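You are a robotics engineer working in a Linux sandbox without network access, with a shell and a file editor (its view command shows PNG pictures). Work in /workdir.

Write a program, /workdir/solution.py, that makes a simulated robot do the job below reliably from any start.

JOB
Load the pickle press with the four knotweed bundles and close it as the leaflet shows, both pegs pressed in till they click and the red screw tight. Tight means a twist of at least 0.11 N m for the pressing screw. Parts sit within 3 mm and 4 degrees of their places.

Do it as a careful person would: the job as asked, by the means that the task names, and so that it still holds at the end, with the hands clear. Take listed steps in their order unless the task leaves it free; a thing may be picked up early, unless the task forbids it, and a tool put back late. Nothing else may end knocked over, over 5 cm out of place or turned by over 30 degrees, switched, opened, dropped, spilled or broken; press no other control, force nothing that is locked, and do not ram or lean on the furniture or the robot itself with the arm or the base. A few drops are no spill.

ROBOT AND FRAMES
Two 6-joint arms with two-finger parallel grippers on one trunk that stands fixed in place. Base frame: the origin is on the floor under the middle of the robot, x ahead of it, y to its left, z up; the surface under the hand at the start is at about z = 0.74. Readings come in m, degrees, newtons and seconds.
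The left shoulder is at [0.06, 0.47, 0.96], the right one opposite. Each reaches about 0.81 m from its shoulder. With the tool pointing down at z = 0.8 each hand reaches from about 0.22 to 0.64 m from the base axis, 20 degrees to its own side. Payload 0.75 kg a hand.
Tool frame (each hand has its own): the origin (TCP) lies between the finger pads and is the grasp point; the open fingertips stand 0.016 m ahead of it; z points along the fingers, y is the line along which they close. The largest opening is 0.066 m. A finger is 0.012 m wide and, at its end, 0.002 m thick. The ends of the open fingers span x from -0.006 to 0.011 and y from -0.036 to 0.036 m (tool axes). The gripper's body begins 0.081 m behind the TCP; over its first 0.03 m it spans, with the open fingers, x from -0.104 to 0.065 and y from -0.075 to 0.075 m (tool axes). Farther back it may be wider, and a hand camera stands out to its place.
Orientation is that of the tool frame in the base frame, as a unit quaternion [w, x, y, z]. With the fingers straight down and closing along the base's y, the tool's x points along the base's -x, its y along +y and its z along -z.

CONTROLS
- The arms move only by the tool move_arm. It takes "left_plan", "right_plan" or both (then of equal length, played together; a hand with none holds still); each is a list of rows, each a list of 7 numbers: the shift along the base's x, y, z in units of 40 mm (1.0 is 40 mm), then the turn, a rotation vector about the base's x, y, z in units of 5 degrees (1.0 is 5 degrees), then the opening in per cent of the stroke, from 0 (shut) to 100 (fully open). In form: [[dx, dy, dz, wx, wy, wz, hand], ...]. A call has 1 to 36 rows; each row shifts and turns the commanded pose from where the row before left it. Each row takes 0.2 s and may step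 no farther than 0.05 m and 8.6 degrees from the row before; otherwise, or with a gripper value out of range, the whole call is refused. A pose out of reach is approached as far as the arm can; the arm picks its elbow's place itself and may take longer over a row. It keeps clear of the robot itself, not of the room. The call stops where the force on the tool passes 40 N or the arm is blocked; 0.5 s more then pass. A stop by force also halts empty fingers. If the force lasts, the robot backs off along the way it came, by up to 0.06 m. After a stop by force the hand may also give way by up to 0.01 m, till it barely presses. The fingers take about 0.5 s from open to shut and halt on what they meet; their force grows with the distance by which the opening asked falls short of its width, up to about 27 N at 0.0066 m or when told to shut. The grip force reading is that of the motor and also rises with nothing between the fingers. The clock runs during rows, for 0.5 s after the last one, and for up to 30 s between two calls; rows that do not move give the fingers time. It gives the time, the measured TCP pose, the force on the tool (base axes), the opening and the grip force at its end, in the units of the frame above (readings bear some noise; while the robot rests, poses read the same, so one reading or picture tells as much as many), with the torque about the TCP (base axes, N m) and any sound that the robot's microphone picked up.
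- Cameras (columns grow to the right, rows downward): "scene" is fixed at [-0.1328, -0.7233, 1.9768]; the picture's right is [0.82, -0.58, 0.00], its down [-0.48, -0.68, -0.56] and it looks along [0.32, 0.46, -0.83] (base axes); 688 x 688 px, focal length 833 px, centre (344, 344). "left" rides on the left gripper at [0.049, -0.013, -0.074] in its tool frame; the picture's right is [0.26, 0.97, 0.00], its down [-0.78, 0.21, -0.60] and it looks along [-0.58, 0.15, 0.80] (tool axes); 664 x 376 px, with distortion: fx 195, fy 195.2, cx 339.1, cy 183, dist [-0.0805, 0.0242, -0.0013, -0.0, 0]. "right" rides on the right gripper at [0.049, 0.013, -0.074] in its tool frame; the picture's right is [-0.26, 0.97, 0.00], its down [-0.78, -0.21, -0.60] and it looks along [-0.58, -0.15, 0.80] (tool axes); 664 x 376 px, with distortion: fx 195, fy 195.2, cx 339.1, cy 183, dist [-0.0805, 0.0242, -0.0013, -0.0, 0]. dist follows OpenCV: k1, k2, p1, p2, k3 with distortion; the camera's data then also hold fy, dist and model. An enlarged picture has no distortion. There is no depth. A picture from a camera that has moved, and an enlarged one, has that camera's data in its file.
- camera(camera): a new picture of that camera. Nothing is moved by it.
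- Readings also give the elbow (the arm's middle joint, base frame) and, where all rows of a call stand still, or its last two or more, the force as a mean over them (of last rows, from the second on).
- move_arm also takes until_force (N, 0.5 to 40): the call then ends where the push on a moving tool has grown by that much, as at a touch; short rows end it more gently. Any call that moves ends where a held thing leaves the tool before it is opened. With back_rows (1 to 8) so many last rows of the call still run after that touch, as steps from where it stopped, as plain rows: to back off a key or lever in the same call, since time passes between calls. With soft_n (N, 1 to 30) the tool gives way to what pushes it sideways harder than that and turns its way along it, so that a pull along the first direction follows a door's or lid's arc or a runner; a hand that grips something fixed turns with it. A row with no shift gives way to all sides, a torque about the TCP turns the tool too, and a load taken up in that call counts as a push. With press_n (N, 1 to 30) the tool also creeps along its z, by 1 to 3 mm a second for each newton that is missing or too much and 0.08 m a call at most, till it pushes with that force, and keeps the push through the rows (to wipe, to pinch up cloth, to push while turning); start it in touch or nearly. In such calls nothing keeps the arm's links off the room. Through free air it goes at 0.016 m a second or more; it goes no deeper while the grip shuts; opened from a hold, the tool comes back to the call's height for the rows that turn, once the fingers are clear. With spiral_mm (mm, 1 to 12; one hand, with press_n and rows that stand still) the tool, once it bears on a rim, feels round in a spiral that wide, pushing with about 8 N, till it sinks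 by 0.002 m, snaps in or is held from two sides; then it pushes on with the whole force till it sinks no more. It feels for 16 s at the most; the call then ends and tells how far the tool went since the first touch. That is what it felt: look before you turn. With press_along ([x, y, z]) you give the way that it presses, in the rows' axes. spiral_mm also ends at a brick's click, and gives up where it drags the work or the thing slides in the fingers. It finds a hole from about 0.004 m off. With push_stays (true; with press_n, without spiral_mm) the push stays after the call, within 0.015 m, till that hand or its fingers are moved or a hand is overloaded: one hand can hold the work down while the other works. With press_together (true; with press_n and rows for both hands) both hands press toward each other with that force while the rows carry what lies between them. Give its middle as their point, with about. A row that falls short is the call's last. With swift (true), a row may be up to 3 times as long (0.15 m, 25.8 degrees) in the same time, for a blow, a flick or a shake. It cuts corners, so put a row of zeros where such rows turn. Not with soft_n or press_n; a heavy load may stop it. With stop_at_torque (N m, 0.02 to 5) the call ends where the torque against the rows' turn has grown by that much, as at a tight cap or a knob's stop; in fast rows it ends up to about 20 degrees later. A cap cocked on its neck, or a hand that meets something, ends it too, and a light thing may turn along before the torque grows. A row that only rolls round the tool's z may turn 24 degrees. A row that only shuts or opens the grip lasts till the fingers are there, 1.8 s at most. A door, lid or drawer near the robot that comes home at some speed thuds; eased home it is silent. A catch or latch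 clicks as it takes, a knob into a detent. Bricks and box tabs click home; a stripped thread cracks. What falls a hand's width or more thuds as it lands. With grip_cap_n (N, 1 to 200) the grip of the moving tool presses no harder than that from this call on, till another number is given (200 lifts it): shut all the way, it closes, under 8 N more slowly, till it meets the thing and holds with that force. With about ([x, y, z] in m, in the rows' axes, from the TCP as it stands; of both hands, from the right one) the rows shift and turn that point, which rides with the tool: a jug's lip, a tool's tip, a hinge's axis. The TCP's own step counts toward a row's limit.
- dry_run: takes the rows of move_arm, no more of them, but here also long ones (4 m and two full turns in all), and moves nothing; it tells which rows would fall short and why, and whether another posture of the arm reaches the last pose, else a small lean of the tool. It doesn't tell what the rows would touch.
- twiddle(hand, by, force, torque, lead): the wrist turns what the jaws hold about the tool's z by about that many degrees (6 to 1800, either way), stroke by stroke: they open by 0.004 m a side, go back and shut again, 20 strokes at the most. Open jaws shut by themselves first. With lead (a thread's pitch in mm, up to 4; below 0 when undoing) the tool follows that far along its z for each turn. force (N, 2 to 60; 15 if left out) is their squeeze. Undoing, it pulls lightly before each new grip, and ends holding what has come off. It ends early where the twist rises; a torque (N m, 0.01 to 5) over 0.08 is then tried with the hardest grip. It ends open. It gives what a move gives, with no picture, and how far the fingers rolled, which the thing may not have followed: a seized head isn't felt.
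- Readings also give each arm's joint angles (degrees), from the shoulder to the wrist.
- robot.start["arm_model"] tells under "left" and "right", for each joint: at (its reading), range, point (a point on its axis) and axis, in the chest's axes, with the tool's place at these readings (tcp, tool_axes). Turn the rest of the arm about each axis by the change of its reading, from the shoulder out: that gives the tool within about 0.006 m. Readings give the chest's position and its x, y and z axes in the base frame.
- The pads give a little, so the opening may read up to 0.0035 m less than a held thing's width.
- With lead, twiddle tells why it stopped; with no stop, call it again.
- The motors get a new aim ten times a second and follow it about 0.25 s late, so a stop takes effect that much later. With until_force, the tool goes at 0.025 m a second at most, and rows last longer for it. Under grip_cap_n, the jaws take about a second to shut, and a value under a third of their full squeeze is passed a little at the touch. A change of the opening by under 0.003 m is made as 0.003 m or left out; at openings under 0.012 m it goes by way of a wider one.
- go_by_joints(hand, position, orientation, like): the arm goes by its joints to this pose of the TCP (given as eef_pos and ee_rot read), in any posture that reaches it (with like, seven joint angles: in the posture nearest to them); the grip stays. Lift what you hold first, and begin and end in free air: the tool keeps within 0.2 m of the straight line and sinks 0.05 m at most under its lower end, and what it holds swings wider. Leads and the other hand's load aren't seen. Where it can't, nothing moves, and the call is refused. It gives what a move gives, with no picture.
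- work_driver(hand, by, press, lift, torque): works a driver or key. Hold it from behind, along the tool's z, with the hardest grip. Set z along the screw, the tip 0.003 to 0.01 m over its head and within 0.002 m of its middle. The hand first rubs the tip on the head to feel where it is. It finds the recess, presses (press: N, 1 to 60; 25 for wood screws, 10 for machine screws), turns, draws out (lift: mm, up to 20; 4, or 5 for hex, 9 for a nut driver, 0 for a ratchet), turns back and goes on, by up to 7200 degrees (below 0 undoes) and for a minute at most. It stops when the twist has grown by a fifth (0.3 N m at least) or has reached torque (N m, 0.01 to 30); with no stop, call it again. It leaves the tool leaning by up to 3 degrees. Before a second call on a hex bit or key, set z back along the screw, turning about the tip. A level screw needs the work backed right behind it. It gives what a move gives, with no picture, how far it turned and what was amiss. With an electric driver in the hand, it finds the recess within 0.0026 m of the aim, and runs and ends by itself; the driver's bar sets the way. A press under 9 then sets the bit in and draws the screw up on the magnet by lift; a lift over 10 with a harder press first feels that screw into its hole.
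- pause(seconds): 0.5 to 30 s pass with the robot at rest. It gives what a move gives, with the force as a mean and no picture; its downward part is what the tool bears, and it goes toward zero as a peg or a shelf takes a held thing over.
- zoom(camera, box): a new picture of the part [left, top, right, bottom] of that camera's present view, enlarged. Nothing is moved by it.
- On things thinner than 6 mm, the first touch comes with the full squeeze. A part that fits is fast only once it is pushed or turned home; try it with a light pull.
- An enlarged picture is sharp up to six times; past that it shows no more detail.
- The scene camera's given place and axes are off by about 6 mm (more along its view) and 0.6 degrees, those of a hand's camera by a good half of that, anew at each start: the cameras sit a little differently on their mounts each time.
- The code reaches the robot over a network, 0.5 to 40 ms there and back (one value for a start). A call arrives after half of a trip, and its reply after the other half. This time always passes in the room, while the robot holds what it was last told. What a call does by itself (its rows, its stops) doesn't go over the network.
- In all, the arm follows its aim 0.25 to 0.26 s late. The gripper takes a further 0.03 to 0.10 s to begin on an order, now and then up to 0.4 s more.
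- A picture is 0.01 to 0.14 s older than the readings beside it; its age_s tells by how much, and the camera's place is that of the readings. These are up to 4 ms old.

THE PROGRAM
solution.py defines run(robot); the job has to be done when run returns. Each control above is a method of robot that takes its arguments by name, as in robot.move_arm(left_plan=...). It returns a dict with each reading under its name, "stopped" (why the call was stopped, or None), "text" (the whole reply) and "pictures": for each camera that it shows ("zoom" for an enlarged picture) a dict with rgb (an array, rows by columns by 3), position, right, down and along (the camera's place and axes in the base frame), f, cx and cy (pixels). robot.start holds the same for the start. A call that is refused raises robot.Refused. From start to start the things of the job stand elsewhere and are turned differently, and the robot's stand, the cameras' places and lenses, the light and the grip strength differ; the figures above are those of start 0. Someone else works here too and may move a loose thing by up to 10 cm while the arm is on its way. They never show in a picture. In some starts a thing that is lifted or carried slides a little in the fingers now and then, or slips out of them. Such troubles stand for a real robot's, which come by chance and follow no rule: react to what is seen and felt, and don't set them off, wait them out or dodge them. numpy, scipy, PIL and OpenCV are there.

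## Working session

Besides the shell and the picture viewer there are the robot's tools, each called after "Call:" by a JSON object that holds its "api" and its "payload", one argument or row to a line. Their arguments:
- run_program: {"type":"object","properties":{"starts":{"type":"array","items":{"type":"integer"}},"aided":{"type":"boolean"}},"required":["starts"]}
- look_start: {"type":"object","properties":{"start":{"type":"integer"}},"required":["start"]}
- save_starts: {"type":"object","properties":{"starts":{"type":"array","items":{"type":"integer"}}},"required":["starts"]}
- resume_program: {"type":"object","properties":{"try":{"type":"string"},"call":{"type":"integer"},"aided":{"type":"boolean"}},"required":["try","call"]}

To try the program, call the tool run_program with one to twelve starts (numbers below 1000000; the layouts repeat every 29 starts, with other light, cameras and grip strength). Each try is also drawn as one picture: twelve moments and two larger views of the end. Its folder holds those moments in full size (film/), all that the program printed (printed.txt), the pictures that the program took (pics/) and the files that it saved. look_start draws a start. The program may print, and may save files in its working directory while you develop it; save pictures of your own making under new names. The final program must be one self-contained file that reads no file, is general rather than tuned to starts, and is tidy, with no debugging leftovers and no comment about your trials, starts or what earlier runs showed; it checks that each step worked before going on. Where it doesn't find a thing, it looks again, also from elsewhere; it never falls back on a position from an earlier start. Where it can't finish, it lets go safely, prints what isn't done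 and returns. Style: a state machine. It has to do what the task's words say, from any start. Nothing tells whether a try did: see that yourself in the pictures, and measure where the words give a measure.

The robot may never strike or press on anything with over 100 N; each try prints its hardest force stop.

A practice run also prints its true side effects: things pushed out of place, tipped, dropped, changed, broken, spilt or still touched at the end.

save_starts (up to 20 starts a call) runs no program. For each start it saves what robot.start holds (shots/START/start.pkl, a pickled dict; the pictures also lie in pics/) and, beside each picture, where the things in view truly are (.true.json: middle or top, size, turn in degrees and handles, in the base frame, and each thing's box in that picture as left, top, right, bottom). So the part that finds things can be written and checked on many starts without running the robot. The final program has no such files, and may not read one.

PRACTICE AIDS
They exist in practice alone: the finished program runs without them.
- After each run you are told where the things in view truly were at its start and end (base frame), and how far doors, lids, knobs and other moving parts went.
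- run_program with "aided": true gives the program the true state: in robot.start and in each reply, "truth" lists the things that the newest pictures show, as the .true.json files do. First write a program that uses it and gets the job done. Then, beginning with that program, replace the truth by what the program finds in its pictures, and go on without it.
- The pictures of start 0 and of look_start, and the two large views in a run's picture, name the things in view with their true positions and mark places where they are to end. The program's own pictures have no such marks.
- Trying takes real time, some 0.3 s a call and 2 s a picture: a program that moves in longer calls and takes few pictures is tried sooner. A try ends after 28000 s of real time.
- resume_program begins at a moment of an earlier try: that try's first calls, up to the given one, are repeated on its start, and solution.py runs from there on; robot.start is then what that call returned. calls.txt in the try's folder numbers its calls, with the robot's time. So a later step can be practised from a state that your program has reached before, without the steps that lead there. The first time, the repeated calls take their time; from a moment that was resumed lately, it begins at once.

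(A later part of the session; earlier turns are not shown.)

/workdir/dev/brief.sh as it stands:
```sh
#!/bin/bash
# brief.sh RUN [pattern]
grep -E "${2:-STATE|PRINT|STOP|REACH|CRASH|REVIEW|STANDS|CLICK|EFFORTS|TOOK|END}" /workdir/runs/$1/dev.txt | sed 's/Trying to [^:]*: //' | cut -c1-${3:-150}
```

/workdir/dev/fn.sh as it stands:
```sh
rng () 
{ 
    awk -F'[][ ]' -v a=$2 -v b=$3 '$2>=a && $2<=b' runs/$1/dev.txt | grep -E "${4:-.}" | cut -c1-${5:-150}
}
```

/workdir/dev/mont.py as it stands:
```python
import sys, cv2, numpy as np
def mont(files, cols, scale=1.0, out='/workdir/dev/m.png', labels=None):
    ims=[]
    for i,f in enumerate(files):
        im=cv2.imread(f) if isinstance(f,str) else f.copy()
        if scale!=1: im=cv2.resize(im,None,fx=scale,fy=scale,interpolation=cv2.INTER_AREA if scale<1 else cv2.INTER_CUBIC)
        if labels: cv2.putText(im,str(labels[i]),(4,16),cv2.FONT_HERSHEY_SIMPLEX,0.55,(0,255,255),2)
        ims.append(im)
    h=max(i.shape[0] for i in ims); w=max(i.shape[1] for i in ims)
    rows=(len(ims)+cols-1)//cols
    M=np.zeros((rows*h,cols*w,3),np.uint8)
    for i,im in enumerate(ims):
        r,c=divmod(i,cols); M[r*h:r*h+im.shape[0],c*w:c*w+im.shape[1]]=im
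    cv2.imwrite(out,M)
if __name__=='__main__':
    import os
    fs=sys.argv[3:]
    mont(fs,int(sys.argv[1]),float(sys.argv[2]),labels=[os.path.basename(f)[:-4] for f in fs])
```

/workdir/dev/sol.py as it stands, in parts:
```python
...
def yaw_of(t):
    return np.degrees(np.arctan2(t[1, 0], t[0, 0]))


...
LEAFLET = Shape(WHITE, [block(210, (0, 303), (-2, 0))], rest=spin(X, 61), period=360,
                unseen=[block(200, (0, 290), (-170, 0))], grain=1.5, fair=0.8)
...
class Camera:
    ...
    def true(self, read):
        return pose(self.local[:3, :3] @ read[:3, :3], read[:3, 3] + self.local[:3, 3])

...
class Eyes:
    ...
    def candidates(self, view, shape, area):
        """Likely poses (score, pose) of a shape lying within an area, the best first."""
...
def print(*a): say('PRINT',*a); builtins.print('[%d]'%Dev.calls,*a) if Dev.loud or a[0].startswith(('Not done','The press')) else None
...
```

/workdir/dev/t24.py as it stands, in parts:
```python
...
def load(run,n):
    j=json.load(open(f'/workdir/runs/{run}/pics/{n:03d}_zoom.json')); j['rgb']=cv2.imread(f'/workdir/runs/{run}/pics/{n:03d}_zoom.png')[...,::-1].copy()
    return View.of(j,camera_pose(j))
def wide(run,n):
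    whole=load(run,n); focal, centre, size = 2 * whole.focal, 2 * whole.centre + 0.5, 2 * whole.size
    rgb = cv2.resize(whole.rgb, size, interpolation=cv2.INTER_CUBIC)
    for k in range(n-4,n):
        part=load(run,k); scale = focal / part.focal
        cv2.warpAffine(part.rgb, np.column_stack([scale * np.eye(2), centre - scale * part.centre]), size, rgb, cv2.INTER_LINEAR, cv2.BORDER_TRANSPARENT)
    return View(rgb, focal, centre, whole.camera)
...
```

Call:
{"api": "run_program", "payload": {
  "starts": [17,19,20,21,22,23],
  "aided": true
}}

```text
start 17: the program ran to its end; ended at 1235 s after 885 calls; force stops 0; side effects: none; picture: runs/055_start17/film.png
truly, at the start (base frame, m): pickle press tub middle [0.509, 0.115, 0.773], turned 34.0 degrees; drain grid middle [0.51, 0.316, 0.761], turned 0.0 degrees; knotweed bundle middle [0.429, 0.438, 0.762], turned 2.0 degrees; knotweed bundle middle [0.483, 0.443, 0.762], turned -2.0 degrees; knotweed bundle middle [0.537, 0.439, 0.762], turned 1.0 degrees; knotweed bundle middle [0.648, 0.352, 0.754], turned -162.0 degrees; pressing plate middle [0.468, -0.081, 0.758], turned 3.0 degrees; pickle press lid middle [0.474, -0.201, 0.761], turned 3.0 degrees; locking peg middle [0.356, -0.282, 0.751], turned 133.0 degrees; locking peg middle [0.456, -0.275, 0.758], turned 82.0 degrees; pressing screw middle [0.584, -0.412, 0.753], turned 14.0 degrees; pickle press board middle [0.473, -0.185, 0.754], turned -87.0 degrees; knotweed bundle board middle [0.51, 0.378, 0.744], turned -90.0 degrees; pickle press leaflet middle [0.775, 0.11, 0.873], turned -90.0 degrees
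truly, at the end (base frame, m): pickle press tub middle [0.434, 0.088, 0.773], turned -36.0 degrees; drain grid middle [0.435, 0.086, 0.757], turned 144.0 degrees; knotweed bundle middle [0.482, 0.053, 0.762], turned 145.0 degrees; knotweed bundle middle [0.386, 0.123, 0.762], turned -35.0 degrees; knotweed bundle middle [0.452, 0.074, 0.762], turned -36.0 degrees; knotweed bundle middle [0.413, 0.102, 0.762], turned 143.0 degrees; pressing plate middle [0.433, 0.086, 0.786], turned -36.0 degrees; pickle press lid middle [0.434, 0.088, 0.813], turned -36.0 degrees; locking peg middle [0.356, 0.145, 0.812], turned -28.0 degrees; locking peg middle [0.511, 0.031, 0.811], turned 165.0 degrees; pressing screw middle [0.434, 0.088, 0.821], turned -179.0 degrees
[885] The press is loaded and closed, both pegs have clicked and the screw is tight.

start 19: the program ran to its end; ended at 312 s after 131 calls; force stops 0; side effects: none; picture: runs/055_start19/film.png
truly, at the start (base frame, m): pickle press tub middle [0.482, -0.003, 0.773], turned 176.0 degrees; drain grid middle [0.548, 0.185, 0.761], turned -98.0 degrees; knotweed bundle middle [0.429, 0.225, 0.762], turned 169.0 degrees; knotweed bundle middle [0.473, 0.342, 0.762], turned 0.0 degrees; knotweed bundle middle [0.527, 0.34, 0.762], turned 3.0 degrees; knotweed bundle middle [0.397, 0.099, 0.754], turned 102.0 degrees; pressing plate middle [0.496, -0.169, 0.758], turned 0.0 degrees; pickle press lid middle [0.496, -0.289, 0.761], turned 0.0 degrees; locking peg middle [0.58, -0.392, 0.758], turned -124.0 degrees; locking peg middle [0.496, -0.41, 0.758], turned 118.0 degrees; pressing screw middle [0.426, -0.435, 0.761], turned 174.0 degrees; pickle press board middle [0.496, -0.273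, 0.754], turned -90.0 degrees; knotweed bundle board middle [0.502, 0.278, 0.744], turned -88.0 degrees
truly, at the end (base frame, m): pickle press tub middle [0.482, -0.003, 0.773], turned 176.0 degrees; drain grid middle [0.548, 0.185, 0.761], turned -98.0 degrees; knotweed bundle middle [0.429, 0.225, 0.762], turned 169.0 degrees; knotweed bundle middle [0.473, 0.342, 0.762], turned 0.0 degrees; knotweed bundle middle [0.527, 0.34, 0.762], turned 3.0 degrees; knotweed bundle middle [0.397, 0.099, 0.754], turned 102.0 degrees; pressing plate middle [0.496, -0.169, 0.758], turned 0.0 degrees; pickle press lid middle [0.496, -0.289, 0.761], turned 0.0 degrees; locking peg middle [0.58, -0.392, 0.758], turned -124.0 degrees; locking peg middle [0.496, -0.41, 0.758], turned 118.0 degrees; pressing screw middle [0.426, -0.435, 0.761], turned 174.0 degrees
[131] Not done: stand the tub within easy reach; put the grid into the tub; lay the four bundles on the grid; put the plate on the bundles; put the lid on; press both pegs in till they click; put the screw into the lid; tighten the screw

start 20: the program ran to its end; ended at 1177 s after 817 calls; force stops 0; side effects: none; picture: runs/055_start20/film.png
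truly, at the start (base frame, m): pickle press tub middle [0.428, 0.071, 0.773], turned -170.0 degrees; drain grid middle [0.374, 0.247, 0.76], turned 100.0 degrees; knotweed bundle middle [0.518, 0.357, 0.762], turned 82.0 degrees; knotweed bundle middle [0.383, 0.443, 0.762], turned -2.0 degrees; knotweed bundle middle [0.437, 0.439, 0.762], turned 1.0 degrees; knotweed bundle middle [0.329, 0.562, 0.754], turned 86.0 degrees; pressing plate middle [0.413, -0.079, 0.758], turned -2.0 degrees; pickle press lid middle [0.408, -0.199, 0.761], turned -2.0 degrees; locking peg middle [0.4, -0.288, 0.758], turned -112.0 degrees; locking peg middle [0.289, -0.271, 0.752], turned -179.0 degrees; pressing screw middle [0.31, -0.428, 0.753], turned 44.0 degrees; knotweed bundle board middle [0.41, 0.378, 0.744], turned -90.0 degrees; pickle press leaflet middle [0.675, 0.11, 0.873], turned -90.0 degrees; pickle press board middle [0.409, -0.183, 0.754], turned -92.0 degrees
truly, at the end (base frame, m): pickle press tub middle [0.386, 0.063, 0.773], turned 179.0 degrees; drain grid middle [0.385, 0.063, 0.757], turned 179.0 degrees; knotweed bundle middle [0.361, 0.063, 0.762], turned -1.0 degrees; knotweed bundle middle [0.325, 0.064, 0.762], turned -2.0 degrees; knotweed bundle middle [0.407, 0.063, 0.762], turned 179.0 degrees; knotweed bundle middle [0.444, 0.061, 0.762], turned -179.0 degrees; pressing plate middle [0.386, 0.064, 0.786], turned -1.0 degrees; pickle press lid middle [0.387, 0.062, 0.813], turned -1.0 degrees; locking peg middle [0.482, 0.061, 0.811], turned -113.0 degrees; locking peg middle [0.29, 0.064, 0.811], turned -87.0 degrees; pressing screw middle [0.387, 0.062, 0.821], turned 180.0 degrees; pickle press board middle [0.408, -0.183, 0.754],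 turned -93.0 degrees; knotweed bundle board middle [0.41, 0.378, 0.744], turned -90.0 degrees
[817] The press is loaded and closed, both pegs have clicked and the screw is tight.

start 21: the program ran to its end; ended at 716 s after 510 calls; force stops 0; side effects: none; picture: runs/055_start21/film.png
truly, at the start (base frame, m): pickle press tub middle [0.485, 0.041, 0.773], turned 144.0 degrees; drain grid middle [0.438, 0.232, 0.761], turned -16.0 degrees; knotweed bundle middle [0.358, 0.468, 0.76], turned 21.0 degrees; knotweed bundle middle [0.429, 0.395, 0.762], turned 1.0 degrees; knotweed bundle middle [0.483, 0.393, 0.762], turned 4.0 degrees; knotweed bundle middle [0.579, 0.432, 0.759], turned 40.0 degrees; pressing plate middle [0.46, -0.139, 0.758], turned 0.0 degrees; pickle press lid middle [0.46, -0.259, 0.761], turned 0.0 degrees; locking peg middle [0.575, -0.346, 0.758], turned 142.0 degrees; locking peg middle [0.612, -0.226, 0.75], turned 90.0 degrees; pressing screw middle [0.433, -0.467, 0.753], turned 175.0 degrees; pickle press board middle [0.46, -0.243, 0.754], turned -90.0 degrees; knotweed bundle board middle [0.46, 0.331, 0.744], turned -87.0 degrees; pickle press leaflet middle [0.728, 0.049, 0.873], turned -90.0 degrees
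truly, at the end (base frame, m): pickle press tub middle [0.504, 0.04, 0.773], turned 140.0 degrees; drain grid middle [0.457, 0.284, 0.761], turned 1.0 degrees; knotweed bundle middle [0.359, 0.468, 0.759], turned 22.0 degrees; knotweed bundle middle [0.431, 0.394, 0.762], turned 1.0 degrees; knotweed bundle middle [0.485, 0.393, 0.762], turned 4.0 degrees; knotweed bundle middle [0.58, 0.432, 0.759], turned 39.0 degrees; pressing plate middle [0.46, -0.139, 0.758], turned 0.0 degrees; pickle press lid middle [0.46, -0.259, 0.761], turned 0.0 degrees; locking peg middle [0.575, -0.346, 0.758], turned 142.0 degrees; locking peg middle [0.612, -0.226, 0.75], turned 90.0 degrees; pressing screw middle [0.433, -0.467, 0.753], turned 175.0 degrees; pickle press board middle [0.46, -0.243, 0.754], turned -90.0 degrees
[510] Not done: put the grid into the tub; lay the four bundles on the grid; put the plate on the bundles; put the lid on; press both pegs in till they click; put the screw into the lid; tighten the screw

start 22: the program ran to its end; ended at 1195 s after 801 calls; force stops 0; side effects: none; picture: runs/055_start22/film.png
truly, at the start (base frame, m): pickle press tub middle [0.464, 0.025, 0.773], turned 17.0 degrees; drain grid middle [0.46, 0.266, 0.761], turned 0.0 degrees; knotweed bundle middle [0.59, 0.305, 0.754], turned -9.0 degrees; knotweed bundle middle [0.433, 0.393, 0.762], turned -2.0 degrees; knotweed bundle middle [0.491, 0.373, 0.762], turned 164.0 degrees; knotweed bundle middle [0.505, 0.509, 0.754], turned 35.0 degrees; pressing plate middle [0.442, -0.137, 0.758], turned 0.0 degrees; pickle press lid middle [0.443, -0.257, 0.761], turned 0.0 degrees; locking peg middle [0.606, -0.458, 0.75], turned 121.0 degrees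; locking peg middle [0.299, -0.433, 0.75], turned -75.0 degrees; pressing screw middle [0.66, -0.346, 0.753], turned -123.0 degrees; pickle press board middle [0.443, -0.241, 0.754], turned -90.0 degrees; knotweed bundle board middle [0.46, 0.328, 0.744], turned -90.0 degrees
truly, at the end (base frame, m): pickle press tub middle [0.367, 0.065, 0.773], turned 99.0 degrees; drain grid middle [0.368, 0.065, 0.757], turned 100.0 degrees; knotweed bundle middle [0.37, 0.043, 0.762], turned 100.0 degrees; knotweed bundle middle [0.358, 0.126, 0.762], turned -81.0 degrees; knotweed bundle middle [0.364, 0.088, 0.762], turned 100.0 degrees; knotweed bundle middle [0.377, 0.005, 0.762], turned 100.0 degrees; pressing plate middle [0.368, 0.065, 0.786], turned -81.0 degrees; pickle press lid middle [0.368, 0.065, 0.813], turned 99.0 degrees; locking peg middle [0.383, -0.029, 0.811], turned -115.0 degrees; locking peg middle [0.352, 0.16, 0.811], turned -128.0 degrees; pressing screw middle [0.368, 0.065, 0.821], turned 123.0 degrees; pickle press board middle [0.443, -0.241, 0.754], turned -90.0 degrees
[801] The press is loaded and closed, both pegs have clicked and the screw is tight.

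start 23: the program ran to its end; ended at 1298 s after 968 calls; force stops 0; side effects: none; picture: runs/055_start23/film.png
truly, at the start (base frame, m): pickle press tub middle [0.434, 0.076, 0.773], turned 32.0 degrees; drain grid middle [0.46, 0.266, 0.761], turned 0.0 degrees; knotweed bundle middle [0.375, 0.437, 0.762], turned -175.0 degrees; knotweed bundle middle [0.433, 0.393, 0.762], turned -2.0 degrees; knotweed bundle middle [0.487, 0.389, 0.762], turned 1.0 degrees; knotweed bundle middle [0.609, 0.334, 0.758], turned -127.0 degrees; pressing plate middle [0.437, -0.112, 0.758], turned 4.0 degrees; pickle press lid middle [0.445, -0.232, 0.761], turned 4.0 degrees; locking peg middle [0.612, -0.179, 0.75], turned 48.0 degrees; locking peg middle [0.616, -0.37, 0.75], turned 114.0 degrees; pressing screw middle [0.405, -0.358, 0.761], turned 10.0 degrees; pickle press board middle [0.444, -0.216, 0.754], turned -86.0 degrees; knotweed bundle board middle [0.46, 0.328, 0.744], turned -90.0 degrees
truly, at the end (base frame, m): pickle press tub middle [0.413, 0.08, 0.773], turned -20.0 degrees; drain grid middle [0.414, 0.078, 0.757], turned -20.0 degrees; knotweed bundle middle [0.435, 0.073, 0.762], turned 160.0 degrees; knotweed bundle middle [0.47, 0.059, 0.762], turned 161.0 degrees; knotweed bundle middle [0.357, 0.101, 0.762], turned 162.0 degrees; knotweed bundle middle [0.391, 0.088, 0.762], turned 160.0 degrees; pressing plate middle [0.414, 0.082, 0.786], turned -20.0 degrees; pickle press lid middle [0.414, 0.079, 0.813], turned -20.0 degrees; locking peg middle [0.503, 0.047, 0.811], turned -112.0 degrees; locking peg middle [0.323, 0.113, 0.811], turned -66.0 degrees; pressing screw middle [0.414, 0.079, 0.821], turned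 138.0 degrees; pickle press board middle [0.444, -0.216, 0.754], turned -86.0 degrees
[968] The press is loaded and closed, both pegs have clicked and the screw is tight.
```

```bash
cd /workdir; for s in 17 19 20 21 22 23; do echo "== $s"; dev/brief.sh 055_start$s 'PRINT|STOP|CRASH|FINAL|END' 200; done
```

```text
== 17
[97 140] PRINT the grid caught on the tub
[132 187] PRINT the grid caught on the tub
[517 674] STOP stopped in row 5 (right hand): the held thing left the tool; the commanded pose is now the measured one
[518 675] PRINT the lid slipped out of the fingers
[545 719] PRINT the lid has slid in the fingers
[586 775] PRINT the peg is not where it was
[706 946] PRINT the peg did not go into its hole
[878 1226] STOP stopped in row 35 (left hand): the torque grew by the amount asked; the commanded pose is now the measured one
[885 1236] PRINT The press is loaded and closed, both pegs have clicked and the screw is tight.
[885 1236] FINAL G(2.0 -1.0 4 y0 t0) B(59.4 -0.1 22 y1 t0) B(-59.4 0.1 22 y1 t0) B(22.8 -0.7 22 y0 t0) B(-25.2 -1.0 22 y-1 t57) P(0.4 -2.2 36 y0 t0) L(0.0 0.0 60 y0 t0) p(-96.6 0.3 80 y8 t1) p(95.8 -0
[885 1236] END t 1090 cpu 231
== 19
[118 133] PRINT no hand can bring the tub to its place
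[120 162] PRINT no hand can bring the tub to its place
[122 190] PRINT no hand can bring the tub to its place
[124 219] PRINT no hand can bring the tub to its place
[126 248] PRINT no hand can bring the tub to its place
[128 277] PRINT no hand can bring the tub to its place
[130 306] PRINT no hand can bring the tub to its place
[131 312] PRINT Not done: stand the tub within easy reach; put the grid into the tub; lay the four bundles on the grid; put the plate on the bundles; put the lid on; press both pegs in till they click
[131 312] FINAL 
[131 312] END t 524 cpu 245
== 20
[202 272] PRINT the bundle does not sit in its place
[810 1165] STOP stopped in row 3 (left hand): the torque grew by the amount asked; the commanded pose is now the measured one
[817 1177] PRINT The press is loaded and closed, both pegs have clicked and the screw is tight.
[817 1177] FINAL G(-1.0 -0.0 4 y0 t0) B(-25.0 -0.4 22 y0 t0) B(-61.0 -0.1 22 y-1 t0) B(21.0 0.4 22 y0 t0) B(58.0 -1.0 22 y2 t0) P(-0.0 1.0 36 y0 t0) L(1.0 -1.0 60 y0 t0) p(96.0 -0.3 79 y68 t1) p(-96.0
[817 1177] END t 1018 cpu 219
== 21
[94 137] PRINT the grid has slid in the fingers
[109 150] PRINT the tub is not where it was
[202 290] PRINT the grid does not come to lie handily
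[278 394] PRINT the grid does not come to lie handily
[355 500] PRINT the grid does not come to lie handily
[430 600] PRINT the grid does not come to lie handily
[509 709] PRINT the grid does not come to lie handily
[510 716] PRINT Not done: put the grid into the tub; lay the four bundles on the grid; put the plate on the bundles; put the lid on; press both pegs in till they click; put the screw into the lid; tig
[510 716] FINAL 
[510 716] END t 535 cpu 101
== 22
[50 62] PRINT the tub is not where it was
[469 666] PRINT the plate is not to be made out in the fingers
[794 1187] STOP stopped in row 36 (left hand): the torque grew by the amount asked; the commanded pose is now the measured one
[801 1195] PRINT The press is loaded and closed, both pegs have clicked and the screw is tight.
[801 1195] FINAL G(-0.2 -1.0 4 y1 t0) B(-22.2 0.5 22 y1 t0) B(61.7 -0.7 22 y0 t0) B(23.2 -0.6 22 y1 t0) B(-60.8 -0.5 22 y1 t0) P(-0.2 -1.0 36 y0 t0) L(-0.2 -1.0 60 y0 t0) p(-95.3 -1.1 79 y-34 t1) p(96
[801 1195] END t 1046 cpu 255
== 23
[236 288] PRINT the bundle does not sit in its place
[292 354] PRINT the bundle does not sit in its place
[874 1112] PRINT the screw did not find its hole
[961 1289] STOP stopped in row 36 (left hand): the torque grew by the amount asked; the commanded pose is now the measured one
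[968 1298] PRINT The press is loaded and closed, both pegs have clicked and the screw is tight.
[968 1298] FINAL G(1.6 -1.5 4 y0 t0) B(23.1 0.9 22 y0 t0) B(60.7 -0.2 22 y1 t0) B(-59.8 0.6 22 y2 t0) B(-23.4 -0.0 22 y0 t0) P(0.3 2.2 36 y0 t0) L(1.3 -0.6 60 y0 t0) p(95.9 -0.2 79 y88 t3) p(-95.9 0.2
[968 1298] END t 1172 cpu 255
```

```bash
cd /workdir; . dev/fn.sh; grep -E 'FOUND|EFFORTS|direct|relay|STATE' runs/055_start19/dev.txt | cut -c1-160 | head -50; echo; rng 055_start21 40 205 'FOUND|EFFORTS|direct|relay|STATE|TOOK|PRINT|inhand' 160
```

```text
[2 2] STATE SURVEY t 1 cpu 0
[29 14] FOUND scene press board [ 0.5  -0.29  0.74] err [  1.1 -14.6  -0. ] yaw 0.1
[30 14] FOUND scene bundle board [0.51 0.27 0.74] err [  3.1 -10.3  -0. ] yaw -0.3
[31 14] FOUND scene tub [ 0.48 -0.01  0.74] err [  0.9 -11.1   0. ] yaw -0.4
[32 14] FOUND scene lid [ 0.5  -0.3   0.75] err [ 0.2 -9.7  0.5] yaw -0.1
[34 14] FOUND scene grid [0.55 0.18 0.75] err [ 2.1 -9.1 -0.4] yaw 0.2
[35 14] FOUND scene plate [ 0.49 -0.17  0.75] err [-2.  -6.3  1.8] yaw 0.1
[36 14] FOUND scene screw [ 0.43 -0.44  0.76] err [  0.1 -17.3  -5.2] yaw 0.1
[37 14] FOUND scene bundle [0.4  0.09 0.75] err [ 1.3 -8.4 -0.3] yaw -0.4
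[38 14] FOUND scene bundle [0.47 0.34 0.76] err [ 2.3 -7.2 -0.3] yaw 0.8
[39 14] FOUND scene bundle [0.43 0.22 0.76] err [ 1.8 -7.7 -0.3] yaw 0.3
[40 14] FOUND scene bundle [0.53 0.33 0.76] err [ 3.  -7.9 -0.3] yaw 0.0
[41 14] FOUND scene peg [ 0.5  -0.42  0.76] err [ 5.9 -8.4 -0. ] yaw -19.6
[42 14] FOUND scene peg [ 0.58 -0.4   0.76] err [ 3.2 -3.8  0. ] yaw -89.1
[115 95] FOUND left leaflet [0.26 0.18 0.74] err [-517.1  192.8   -0.5] yaw -4.8
[115 95] STATE TUB t 183 cpu 54
[115 95] EFFORTS 146.5 85.1 [0.44 0.03] 139.0 now [ 0.48 -0.01] 176.0 102
[115 95] direct inf
[115 95] direct inf
[118 133] STATE TUB t 234 cpu 82
[118 133] EFFORTS 146.2 84.6 [0.45 0.03] 139.0 now [ 0.48 -0.01] 176.0 102
[118 133] direct inf
[118 133] direct inf
[120 162] STATE TUB t 282 cpu 110
[120 162] EFFORTS 146.2 84.7 [0.45 0.03] 139.0 now [ 0.48 -0.01] 176.0 102
[120 162] direct inf
[120 162] direct inf
[122 190] STATE TUB t 326 cpu 136
[122 190] EFFORTS 146.3 84.7 [0.45 0.03] 139.0 now [ 0.48 -0.01] 176.0 102
[122 190] direct inf
[122 190] direct inf
[124 219] STATE TUB t 372 cpu 162
[124 219] EFFORTS 146.6 84.9 [0.45 0.03] 139.0 now [ 0.48 -0.01] 175.0 102
[124 219] direct inf
[124 219] direct inf
[126 248] STATE TUB t 428 cpu 190
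[126 248] EFFORTS 146.4 84.8 [0.45 0.03] 139.0 now [ 0.48 -0.01] 175.0 102
[126 248] direct inf
[126 248] direct inf
[128 277] STATE TUB t 476 cpu 217
[128 277] EFFORTS 146.6 84.8 [0.45 0.03] 139.0 now [ 0.48 -0.01] 175.0 102
[128 277] direct inf
[128 277] direct inf

[43 14] FOUND scene peg [ 0.58 -0.35  0.75] err [ 3.5 -7.3 -4.3] yaw 14.9
[43 14] STATE TUB t 125 cpu 39
[43 14] EFFORTS 118.6 38.3 [0.41 0.05] 140.0 now [0.49 0.04] 144.0 67
[43 14] direct 1.4
[55 76] inhand left True [-0.2  0.  -0.1 -0.1 -0.4 -0.3]
[55 76] TOOK tub left yaw lean roll 180 -18 0 cost 1.4
[55 76] direct 0.4
[57 78] inhand left True [ 0.1 -0.   0.2  0.1 -0.1 -0.1]
[60 83] inhand left True [ 0.1 -0.   0.4  0.2 -0.1 -0.2]
[70 99] STATE GRID t 158 cpu 48
[70 99] direct 1.5
[85 124] inhand left True [ 0.3  0.2  2.2  0.1 -0.4 -0. ]
[85 124] TOOK grid left yaw lean roll -90 9 0 cost 1.5
[85 124] direct 1.3
[92 137] inhand right True [-0.3  0.   0.7  0.1  0.1 -0.1]
[94 137] inhand left True [-0.8 -0.   5.1  0.   0.3  0. ]
[94 137] PRINT Trying to put the grid into the tub: the grid has slid in the fingers
[96 143] STATE GRID t 188 cpu 53
[97 143] inhand left True [-1.9 -0.  12.  -0.3  0.8 -0.1]
[97 143] direct 1.2
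[109 150] FOUND right tub [0.52 0.05 0.75] err [10.9  6.8  5.9] yaw -0.7
[109 150] PRINT Trying to put the grid into the tub: the tub is not where it was
[109 150] STATE GRID t 212 cpu 62
[110 150] inhand left True [-0.2  0.1 -0.6  0.1 -0.  -0.1]
[110 150] direct inf
[110 150] direct 2.1
[113 166] inhand left True [0.2 0.  0.3 0.1 0.  0.1]
[115 169] inhand left True [0.3 0.1 0.4 0.2 0.  0.1]
[123 182] direct inf
[123 182] relay 42.5
[137 201] inhand left True [-0.5  0.3  0.7 -0.2  0.1 -0.3]
[137 201] TOOK grid left yaw lean roll -90 0 0 cost 42.5
[139 202] inhand left True [-0.5  0.4  0.7 -0.1  0.1 -0.3]
[142 206] inhand left True [-0.5  0.4  0.7 -0.   0.1 -0.3]
[150 220] direct inf
[150 220] relay 42.6
[163 236] inhand left True [-0.8  0.2  0.   0.2  0.1 -0.3]
[163 236] TOOK grid left yaw lean roll -90 0 0 cost 42.6
[165 238] inhand left True [-0.8  0.3  0.   0.2  0.1 -0.3]
[168 242] inhand left True [-0.8  0.4  0.   0.2  0.  -0.2]
[175 253] direct inf
[175 253] relay 42.6
[189 272] inhand left True [ 0.   0.3  0.4 -0.  -0.1 -0.1]
[189 272] TOOK grid left yaw lean roll -90 0 0 cost 42.6
[191 273] inhand left True [ 0.   0.4  0.3 -0.  -0.1 -0.1]
[194 278] inhand left True [ 0.   0.4  0.3  0.  -0.2 -0.1]
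[202 290] PRINT Trying to put the grid into the tub: the grid does not come to lie handily
[202 290] STATE GRID t 288 cpu 70
[202 290] direct inf
[202 290] relay 42.6
```

```bash
cd /workdir; for f in runs/0[3-5]*/dev.txt; do grep -H 'not where it was' $f | cut -c1-130; done | sed 's/runs.//; s/.dev.txt//; s/PRINT Trying to//' | head -60; python3 - <<'EOF'
import json,glob,numpy as np
for s in range(29):
    f=glob.glob(f'/workdir/shots/{s}/pics/*scene*.true.json')
    if not f: f=glob.glob(f'/workdir/shots/{s}/*scene*.true.json')
    t=json.load(open(f[0])); t=t if isinstance(t,list) else t.get('things',t)
    d={x['name']:x for x in t}
    try:
        l=np.array(d['pickle press leaflet']['centre']); a=np.array(d['pickle press board']['centre']); b=np.array(d['knotweed bundle board']['centre'])
        print(s,(l-(a+b)/2)[:2].round(3),((a+b)/2)[:2].round(3),d['pickle press leaflet']['yaw'],end=' | ')
    except KeyError as e: print(s,'no',e,end=' | ')
EOF
```

```text
043_start1:[77 97]  put the grid into the tub: the tub is not where it was
044_start12:[390 569]  put the plate on the bundles: the plate is not where it was
044_start12:[571 849]  press both pegs in till they click: the peg is not where it was
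044_start2:[525 815]  put the plate on the bundles: the plate is not where it was
044_start2:[556 839]  put the plate on the bundles: the plate is not where it was
044_start2:[705 1012]  put the plate on the bundles: the plate is not where it was
044_start2:[719 1021]  put the plate on the bundles: the plate is not where it was
044_start2:[735 1030]  put the plate on the bundles: the plate is not where it was
046_start12:[388 513]  lay the four bundles on the grid: the bundle is not where it was
046_start7:[963 1464]  press both pegs in till they click: the peg is not where it was
046_start7:[1037 1522]  press both pegs in till they click: the peg is not where it was
046_start7:[1111 1586]  press both pegs in till they click: the peg is not where it was
046_start7:[1285 1709]  press both pegs in till they click: the peg is not where it was
051_start1:[111 134]  put the grid into the tub: the tub is not where it was
051_start1:[129 156]  put the grid into the tub: the tub is not where it was
051_start9:[107 122]  put the grid into the tub: the grid is not where it was
052_start3:[518 677]  put the lid on: the tub is not where it was
052_start3:[614 829]  put the lid on: the tub is not where it was
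053_start16:[323 437]  lay the four bundles on the grid: the bundle is not where it was
053_start3:[584 759]  press both pegs in till they click: the peg is not where it was
053_start3:[801 878]  press both pegs in till they click: the peg is not where it was
053_start3:[810 889]  press both pegs in till they click: the peg is not where it was
053_start8:[80 80]  stand the tub within easy reach: the tub is not where it was
053_start8:[608 794]  press both pegs in till they click: the peg is not where it was
055_start17:[586 775]  press both pegs in till they click: the peg is not where it was
055_start21:[109 150]  put the grid into the tub: the tub is not where it was
055_start22:[50 62]  stand the tub within easy reach: the tub is not where it was
0 [ 0.275 -0.001] [ 0.402 -0.01 ] -87.0 | 1 [0.281 0.009] [ 0.401 -0.004] -84.0 | 2 [0.291 0.056] [0.392 0.107] -92.0 | 3 [0.254 0.014] [0.47  0.145] -92.0 | 4 [ 0.291 -0.008] [0.388 0.048] -89.0 | 5 no 'pickle press leaflet' | 6 [0.277 0.012] [0.45  0.047] -93.0 | 7 no 'pickle press leaflet' | 8 no 'pickle press leaflet' | 9 no 'pickle press leaflet' | 10 [0.284 0.004] [0.44  0.006] -90.0 | 11 [0.254 0.039] [0.476 0.147] -88.0 | 12 [ 0.273 -0.015] [0.406 0.095] -91.0 | 13 [0.272 0.017] [ 0.403 -0.007] -90.0 | 14 [0.27  0.016] [0.361 0.045] -91.0 | 15 [0.266 0.038] [ 0.41  -0.058] -91.0 | 16 no 'pickle press leaflet' | 17 [0.284 0.013] [0.492 0.096] -90.0 | 18 [0.28  0.057] [ 0.395 -0.01 ] -92.0 | 19 no 'pickle press leaflet' | 20 [0.266 0.012] [0.41  0.098] -90.0 | 21 [0.268 0.005] [0.46  0.044] -90.0 | 22 no 'pickle press leaflet' | 23 no 'pickle press leaflet' | 24 no 'pickle press leaflet' | 25 [ 0.28  -0.005] [0.4   0.095] -93.0 | 26 [0.279 0.012] [0.402 0.092] -95.0 | 27 [0.289 0.056] [0.392 0.097] -90.0 | 28 no 'pickle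 press leaflet' | 
```

```bash
cd /workdir; ls runs/055_start19/v | head -100 | tr '\n' ' '; cat src/b_shapes.py | sed -n 95,202p
```

```text
0018_scene_leaflet.jpg 0019_scene_leaflet.jpg 0020_scene_leaflet.jpg 0021_scene_leaflet.jpg 0022_scene_leaflet.jpg 0023_scene_leaflet.jpg 0024_scene_press_board.jpg 0025_scene_press_board.jpg 0026_scene_press_board.jpg 0027_scene_press_board.jpg 0028_scene_press_board.jpg 0029_scene_press_board.jpg 0030_scene_bundle_board.jpg 0031_scene_tub.jpg 0032_scene_lid.jpg 0033_scene_grid.jpg 0034_scene_grid.jpg 0035_scene_plate.jpg 0036_scene_screw.jpg 0037_scene_bundle.jpg 0038_scene_bundle.jpg 0039_scene_bundle.jpg 0040_scene_bundle.jpg 0041_scene_peg.jpg 0042_scene_peg.jpg 0049_right_leaflet.jpg 0050_right_leaflet.jpg 0051_right_leaflet.jpg 0052_right_leaflet.jpg 0053_right_leaflet.jpg 0054_right_leaflet.jpg 0061_right_leaflet.jpg 0062_right_leaflet.jpg 0063_right_leaflet.jpg 0064_right_leaflet.jpg 0065_right_leaflet.jpg 0066_right_leaflet.jpg 0073_right_leaflet.jpg 0074_right_leaflet.jpg 0075_right_leaflet.jpg 0076_right_leaflet.jpg 0077_right_leaflet.jpg 0078_right_leaflet.jpg 0085_right_leaflet.jpg 0086_right_leaflet.jpg 0087_right_leaflet.jpg 0088_right_leaflet.jpg 0089_right_leaflet.jpg 0090_right_leaflet.jpg 0097_right_leaflet.jpg 0098_right_leaflet.jpg 0099_right_leaflet.jpg 0100_right_leaflet.jpg 0101_right_leaflet.jpg 0102_right_leaflet.jpg 0110_left_leaflet.jpg 0111_left_leaflet.jpg 0112_left_leaflet.jpg 0113_left_leaflet.jpg 0114_left_leaflet.jpg 0115_left_leaflet.jpg 0118_right_tub.jpg 0120_right_tub.jpg 0122_right_tub.jpg 0124_right_tub.jpg 0126_right_tub.jpg 0128_right_tub.jpg 0130_right_tub.jpg             block((80, 84), 54, z), block((-84, -80), 54, z)]


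def lugs(z):
    return [block((84, 108), 16, z), block((-108, -84), 16, z)]


def stalks():
    """Six stalks in a hexagon round a core, lying along y."""
    outer = [rod(4.93, (-43, 43), 10 * np.cos(a), 10 * np.sin(a), 12) for a in np.radians(range(0, 360, 60))]
    return [apply(spin(X, 90), piece) for piece in outer + [rod(9, (-41, 41), corners=6)]]


def ties():
    """Both edges of the two strings round a bundle."""
    faces = [turn(np.radians(degrees) * Y) for degrees in range(0, 360, 60)]
    return np.array([np.array([np.array([x, y + 1.5 * side, 14.2]) * MM, side * X, UP]) @ face
                     for face in faces for y in (-24, 24) for side in (-1, 1) for x in (-5.4, -1.8, 1.8, 5.4)])


def slots():
    """The edges of the grid's slots. Each counts only from the side from which it hides the wall under it."""
    marks = []
    for x in (np.arange(-9, 9) + 0.5) * 8.39:
        for y, half in [(-30.5, 11.5), (30.5, 11.5)] + [(0, 13)] * int(abs(x) > 15):
            spots = [(side * X, (1.7 * side, along)) for side in (-1, 1) for along in (-5, 5)]
            spots += [(side * Y, (0, half * side)) for side in (-1, 1)]
            marks += [(np.r_[x + dx, y + dy, 4] * MM, np.cross(out, UP), unit(out + 0.45 * UP))
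                      for out, (dx, dy) in spots if abs(abs(x) - 41.5) > 6]
    return np.array(marks)


def knob_top():
    return np.array([(point, unit(np.cross(UP, point)), UP) for point in ring(14, 21, corners=20)])


TUB = Shape(WHITE, tub_walls((61, 66)) + lugs((52.5, 66)), [ring(4.75, 66, x) for x in (-LUG, LUG)],
            unseen=tub_walls((0, 61)) + [block(84, 54, (0, 4))], lit=tub_walls((65.9, 66)) + lugs((65.9, 66)))
GRID = Shape(WHITE, [block(78, 48, (0, 4)), block(6, 20, (4, 26))], marks=slots(),
             unseen=[block((40, 43), 45, (4, 12)), block((-43, -40), 45, (4, 12))],
             lit=[block(78, 48, (3.9, 4)), block(6, 20, (4, 26))])
PLATE = Shape(WHITE, [block(78, 48, (0, 4.5)), rod(14, (4.5, 21))], marks=knob_top(),
              lit=[block(78, 48, (4.4, 4.5)), rod(14, (4.5, 21))])
LID = Shape(GREEN, [block(84, 54, (5.5, 10)), block(108, 16, (5.5, 10)), rod(19, (10, 26))],
            [ring(5.1, 10, x) for x in (-LUG, LUG)] + [ring(8.2, 26)])
LID_SEAT = shift(z=60.5)
LIDDED_TUB = Shape(GREEN, [apply(LID_SEAT, piece) for piece in LID.solids],
                   [apply(LID_SEAT, hole) for hole in LID.holes], unseen=[block(84, 54, (0, 66))] + lugs((52.5, 66)))
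BUNDLE = Shape([STALK, GREEN, 0.4 * WHITE], stalks(), marks=ties(), ink=GREEN, rest=shift(z=13.66),
               grain=0.55, fair=0.75, ragged=0.045)
PEG = Shape([WHITE, GREEN, -0.4 * WHITE],
            [bevelled_rod(10.05, (-7.5, 7.5), 0.6), bevelled_rod(4.45, (-23.3, -6), 1.1)],
            rest=shift(z=10) @ spin(X, 90), period=360, grain=0.25, fair=0.75, glance=[3 * WHITE, -1.5 * WHITE])
SCREW = Shape(RED, [bevelled_rod(12.8, (-9, 9), 0.6), rounded((28, 7, 7.9), 3.8) + 0.6 * MM * UP,
                    bevelled_rod(7.2, (-39.6, -7), 1.3)],
              rest=shift(z=13) @ spin(X, 90), period=360, grain=0.4, fair=0.8)
BUNDLE_BOARD = Shape(WOOD, [block(125, 110, (0, 8))], grain=0.8, fair=0.8)
SOCKETS = ((-82, 9.5, 4.8, 23), (-26, 9.5, 4.8, 23), (57, 14, 8.3, 28))
PRESS_BOARD = Shape(WOOD, [block(160, 115, (0, 8))], [ring(bore, top, 123, y) for y, _, bore, top in SOCKETS],
                    period=360, unseen=[rod(radius, (8, top), 123, y) for y, radius, _, top in SOCKETS],
                    grain=0.8, fair=0.8)
BOARDS = (BUNDLE_BOARD, PRESS_BOARD)
LEAFLET = Shape(WHITE, [block(210, (0, 303), (-2, 0))], rest=spin(X, 61), period=360,
                unseen=[block(200, (0, 290), (-170, 0))], grain=1.5, fair=0.8)
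ROBOT_BODY = Shape(WHITE, [block((-400, 178), 650, (700, 820))]
                   + [block((-40, 160), (y - 100, y + 100), (820, 1030)) for y in (-470, 470)])
LIMB = Shape(-WHITE, [block((-40, 340), 42, 42)])
NEXT_TABLE = Shape(WHITE, [block((-200, 500), (-1200, -645), (0, 280))])


def fingers(width, backs=(0, 64), margin=0.0):
    """The two fingers in the tool frame at an opening (m), between two distances from their tips."""
    pieces = []
    for side in (1, -1):
        corners = []
        for back in (backs[0] - margin, backs[1]):
            inner = width / 2 / MM
            for x in (-2.1 - 0.32 * back - margin, 7.7 + 0.218 * back + margin):
                for y in (inner + 0.083 * back - margin, inner + 1.64 + 0.4 * back + margin):
                    corners.append([x, side * y, 16 - back])
        pieces.append(np.array(corners) * MM)
    return pieces


def finger_distance(points, width):
    """Distance from points in the tool frame to the fingers at an opening, or a little less."""
    x, side, back = points[..., 0], abs(points[..., 1]) - width / 2, 16 * MM - points[..., 2]
    return np.max([(side - 1.64 * MM - 0.4 * back) / 1.08, 0.083 * back - side, x - 7.7 * MM - 0.218 * back,
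                   -x - 2.1 * MM - 0.32 * back, -back, back - 64 * MM], axis=0)


def finger_roots(width):
    inner = width / 2 / MM
    return [block(27, (side * (inner + 1), side * (inner + 25)), (-85, -47)) for side in (1, -1)]


HAND_BODY = [block(24, 75, (-125, -81)), block((-104, 65), 30, (-111, -81)),
             block((-135, 65), 36, (-160, -111)), block(45, 45, (-230, -160))]


@lru_cache(maxsize=64)
def hand_shape(width):
    stretches = [fingers(width, backs) for backs in ((0, 12), (12, 28), (28, 46), (46, 64))]
    return Shape(-WHITE, HAND_BODY + finger_roots(width) + sum(stretches, []))


def grown(piece, margin):
    return piece + margin * np.sign(np.round(piece - piece.mean(0), 6))
```

```bash
cd /workdir; ls runs/055_start19/pics | head -30 | tr '\n' ' '; grep -n 'leaflet' runs/055_start19/dev.txt | cut -c1-150 | head -12; for s in 17 20 21 22 23; do grep -h 'FOUND.*leaflet' runs/055_start$s/dev.txt; done; python3 dev/mont.py 2 0.7 runs/055_start19/pics/017_*.png runs/055_start22/pics/017_*.png
```

```text
000_left.json 000_left.png 000_right.json 000_right.png 000_scene.json 000_scene.png 004_zoom.json 004_zoom.png 006_zoom.json 006_zoom.png 008_zoom.json 008_zoom.png 011_zoom.json 011_zoom.png 015_zoom.json 015_zoom.png 016_zoom.json 016_zoom.png 017_zoom.json 017_zoom.png 018_zoom.json 018_zoom.png 019_zoom.json 019_zoom.png 020_zoom.json 020_zoom.png 021_zoom.json 021_zoom.png 022_zoom.json 022_zoom.png 11:[18 14]  measure scene leaflet span 56/4 match 0.65 mk 0.00 shown 0.67 surp 1.4 [ 2.8 22.7  5.7 -0.1 -1.   1.2] 
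12:[18 14] examine leaflet -0.22 [0.39 0.32 0.74]
13:[19 14]  measure scene leaflet span 56/4 match 0.45 mk 0.00 shown 1.01 surp 1.7 [  2.5 -30.5   6.8  -0.   -1.2  -4. ] 
14:[19 14] examine leaflet -0.35 [0.39 0.15 0.74]
15:[20 14]  measure scene leaflet span 56/4 match 0.66 mk 0.00 shown 0.64 surp 1.4 [ 2.9  3.7  6.4 -0.1 -1.1  1.2] 
16:[20 14] examine leaflet -0.21 [0.39 0.35 0.74]
17:[21 14]  measure scene leaflet span 56/4 match 0.45 mk 0.00 shown 1.00 surp 1.7 [ 2.   1.9  8.8 -0.1 -1.2 -4. ] 
18:[21 14] examine leaflet -0.35 [0.39 0.12 0.74]
19:[22 14]  measure scene leaflet span 56/4 match 0.47 mk 0.00 shown 0.96 surp 1.3 [ 1.9 -0.2  6.1  0.  -1.   1.2] 
20:[22 14] examine leaflet -0.33 [0.39 0.22 0.74]
21:[23 14]  measure scene leaflet span 56/4 match 0.57 mk 0.00 shown 0.86 surp 1.4 [ 1.8 36.8  5.  -0.  -0.9 -4. ] 
22:[23 14] examine leaflet -0.23 [0.39 0.19 0.74]
[18 13] FOUND scene leaflet [0.69 0.1  0.74] err [-81.4  -6.7  -0.5] yaw -0.5
[18 13] FOUND scene leaflet [0.59 0.12 0.74] err [-84.4   4.9  -0.5] yaw 0.1
[18 14] FOUND scene leaflet [0.64 0.05 0.74] err [-87.8   4.6  -0.5] yaw -0.2
[18 14] FOUND scene leaflet [0.65 0.03 0.74] 
[18 13] FOUND scene leaflet [0.63 0.07 0.74] 
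```

View /workdir/dev/m.png

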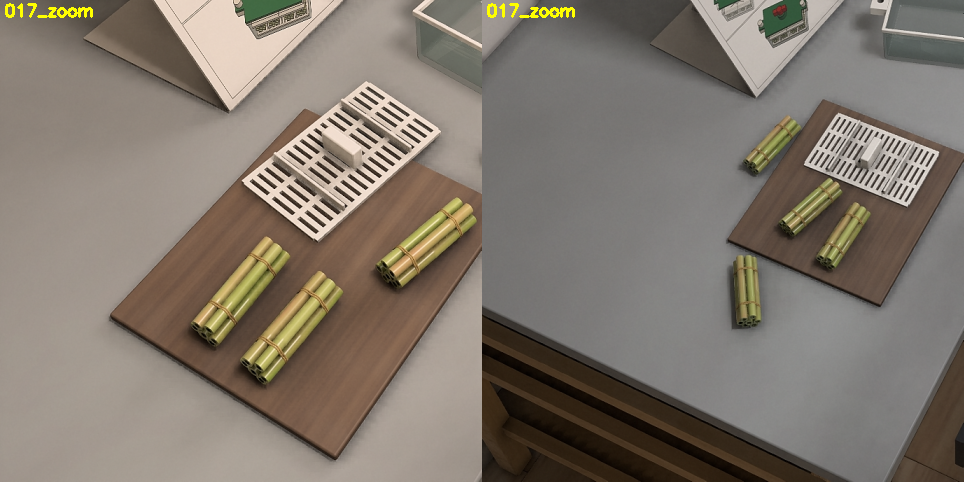

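```bash
cd /workdir; cat dev/t24.py; ls runs/055_start19/*.pkl
```

```text
import sys; sys.path.insert(0,'/workdir/dev'); import os; os.chdir('/tmp')
from sol import *
import json
def load(run,n):
    j=json.load(open(f'/workdir/runs/{run}/pics/{n:03d}_zoom.json')); j['rgb']=cv2.imread(f'/workdir/runs/{run}/pics/{n:03d}_zoom.png')[...,::-1].copy()
    return View.of(j,camera_pose(j))
def wide(run,n):
    whole=load(run,n); focal, centre, size = 2 * whole.focal, 2 * whole.centre + 0.5, 2 * whole.size
    rgb = cv2.resize(whole.rgb, size, interpolation=cv2.INTER_CUBIC)
    for k in range(n-4,n):
        part=load(run,k); scale = focal / part.focal
        cv2.warpAffine(part.rgb, np.column_stack([scale * np.eye(2), centre - scale * part.centre]), size, rgb, cv2.INTER_LINEAR, cv2.BORDER_TRANSPARENT)
    return View(rgb, focal, centre, whole.camera)
if __name__=='__main__':
    ims=[]
    for n in (52,654,668,683):
        v=wide('053_start3',n); im=v.rgb[...,::-1].copy(); p=v.project(np.array([0.318,-0.257,0.75])).astype(int)
        cv2.circle(im,tuple(map(int,p)),50,(0,0,255),2); ims.append(cv2.resize(im,None,fx=.4,fy=.4,interpolation=cv2.INTER_AREA))
    cv2.imwrite('/workdir/dev/m.png',np.vstack([np.hstack(ims[:2]),np.hstack(ims[2:])]))
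runs/055_start19/ck_SURVEY_2.pkl
runs/055_start19/ck_TUB_115.pkl
runs/055_start19/ck_TUB_118.pkl
runs/055_start19/ck_TUB_120.pkl
runs/055_start19/ck_TUB_122.pkl
runs/055_start19/ck_TUB_124.pkl
runs/055_start19/ck_TUB_126.pkl
runs/055_start19/ck_TUB_128.pkl
```

```bash
cd /workdir; cat > dev/t26.py <<'EOF'
from t24 import *
import glob
class E(Eyes):
    def __init__(s): s.things=[]
for run in sorted(glob.glob('/workdir/runs/05[235]_start*')):
    run=run.split('/')[-1]
    ns=sorted(int(f[-12:-9]) for f in glob.glob(f'/workdir/runs/{run}/pics/0[01]*_zoom.png'))
    try: v=wide(run,19)
    except Exception as e: print(run,e); continue
    c=E().candidates(v,LEAFLET,np.array([[0.5,-0.3],[0.9,0.4]]))
    print(run,[(round(float(s),2),p[:2,3].round(2).tolist(),round(yaw_of(p))) for s,p in c[:4]])
    if run=='055_start19': cv2.imwrite('/workdir/dev/m.png',cv2.resize(v.rgb[...,::-1],None,fx=.5,fy=.5,interpolation=cv2.INTER_AREA))
EOF
cd dev; python3 t26.py
```

```text
(no output)
```

```bash
cd /workdir; ls -d runs/05[235]_start* | wc -l; cd dev; python3 t26.py; echo rc $?; grep -n "__main__\|sys.exit" sol.py t24.py; ls glob* 2>/dev/null; cat t26.py | head -8
```

```text
14
rc 0
t24.py:14:if __name__=='__main__':
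from t24 import *
import glob
class E(Eyes):
    def __init__(s): s.things=[]
for run in sorted(glob.glob('/workdir/runs/05[235]_start*')):
    run=run.split('/')[-1]
    ns=sorted(int(f[-12:-9]) for f in glob.glob(f'/workdir/runs/{run}/pics/0[01]*_zoom.png'))
    try: v=wide(run,19)
```

```bash
cd /workdir/dev; sed -i 's/^import glob/import glob; from builtins import print/' t26.py; python3 t26.py
```

```text
052_start10 [Errno 2] No such file or directory: '/workdir/runs/052_start10/pics/019_zoom.json'
052_start3 [Errno 2] No such file or directory: '/workdir/runs/052_start3/pics/018_zoom.json'
052_start6 [Errno 2] No such file or directory: '/workdir/runs/052_start6/pics/019_zoom.json'
052_start8 [Errno 2] No such file or directory: '/workdir/runs/052_start8/pics/018_zoom.json'
053_start10 [(0.53, [0.63, -0.0], -89), (0.42, [0.62, 0.02], -89), (0.36, [0.65, -0.02], -89), (0.33, [0.58, 0.03], -89)]
053_start16 [(0.45, [0.65, 0.02], -84), (0.36, [0.67, 0.03], -84), (0.35, [0.58, -0.02], -89), (0.34, [0.62, -0.0], -84)]
053_start3 [(0.42, [0.62, 0.17], -94), (0.41, [0.62, 0.17], -89), (0.36, [0.6, 0.18], -89), (0.33, [0.57, 0.2], -89)]
053_start8 [(0.4, [0.67, 0.05], -94), (0.4, [0.62, 0.08], -89), (0.37, [0.63, 0.07], -89), (0.35, [0.6, 0.1], -89)]
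055_start17 [(0.45, [0.68, 0.11], -89), (0.44, [0.68, 0.11], -89), (0.43, [0.7, 0.09], -89), (0.41, [0.7, 0.09], -89)]
055_start19 [(0.4, [0.68, -0.02], -89), (0.37, [0.7, -0.04], -89), (0.37, [0.7, -0.04], -89), (0.34, [0.63, -0.0], -89)]
055_start20 [(0.56, [0.58, 0.12], -89), (0.41, [0.6, 0.1], -89), (0.36, [0.88, 0.03], 89), (0.35, [0.55, 0.13], -89)]
055_start21 [(0.43, [0.63, 0.05], -89), (0.43, [0.63, 0.05], -89), (0.39, [0.58, 0.09], -89), (0.38, [0.6, 0.07], -84)]
055_start22 [(0.54, [0.65, 0.03], -94), (0.54, [0.65, 0.03], -94), (0.45, [0.65, 0.04], -100), (0.45, [0.65, 0.04], -100)]
055_start23 [(0.53, [0.62, 0.07], -89), (0.52, [0.62, 0.07], -89), (0.51, [0.6, 0.09], -89), (0.39, [0.62, 0.06], -89)]
```

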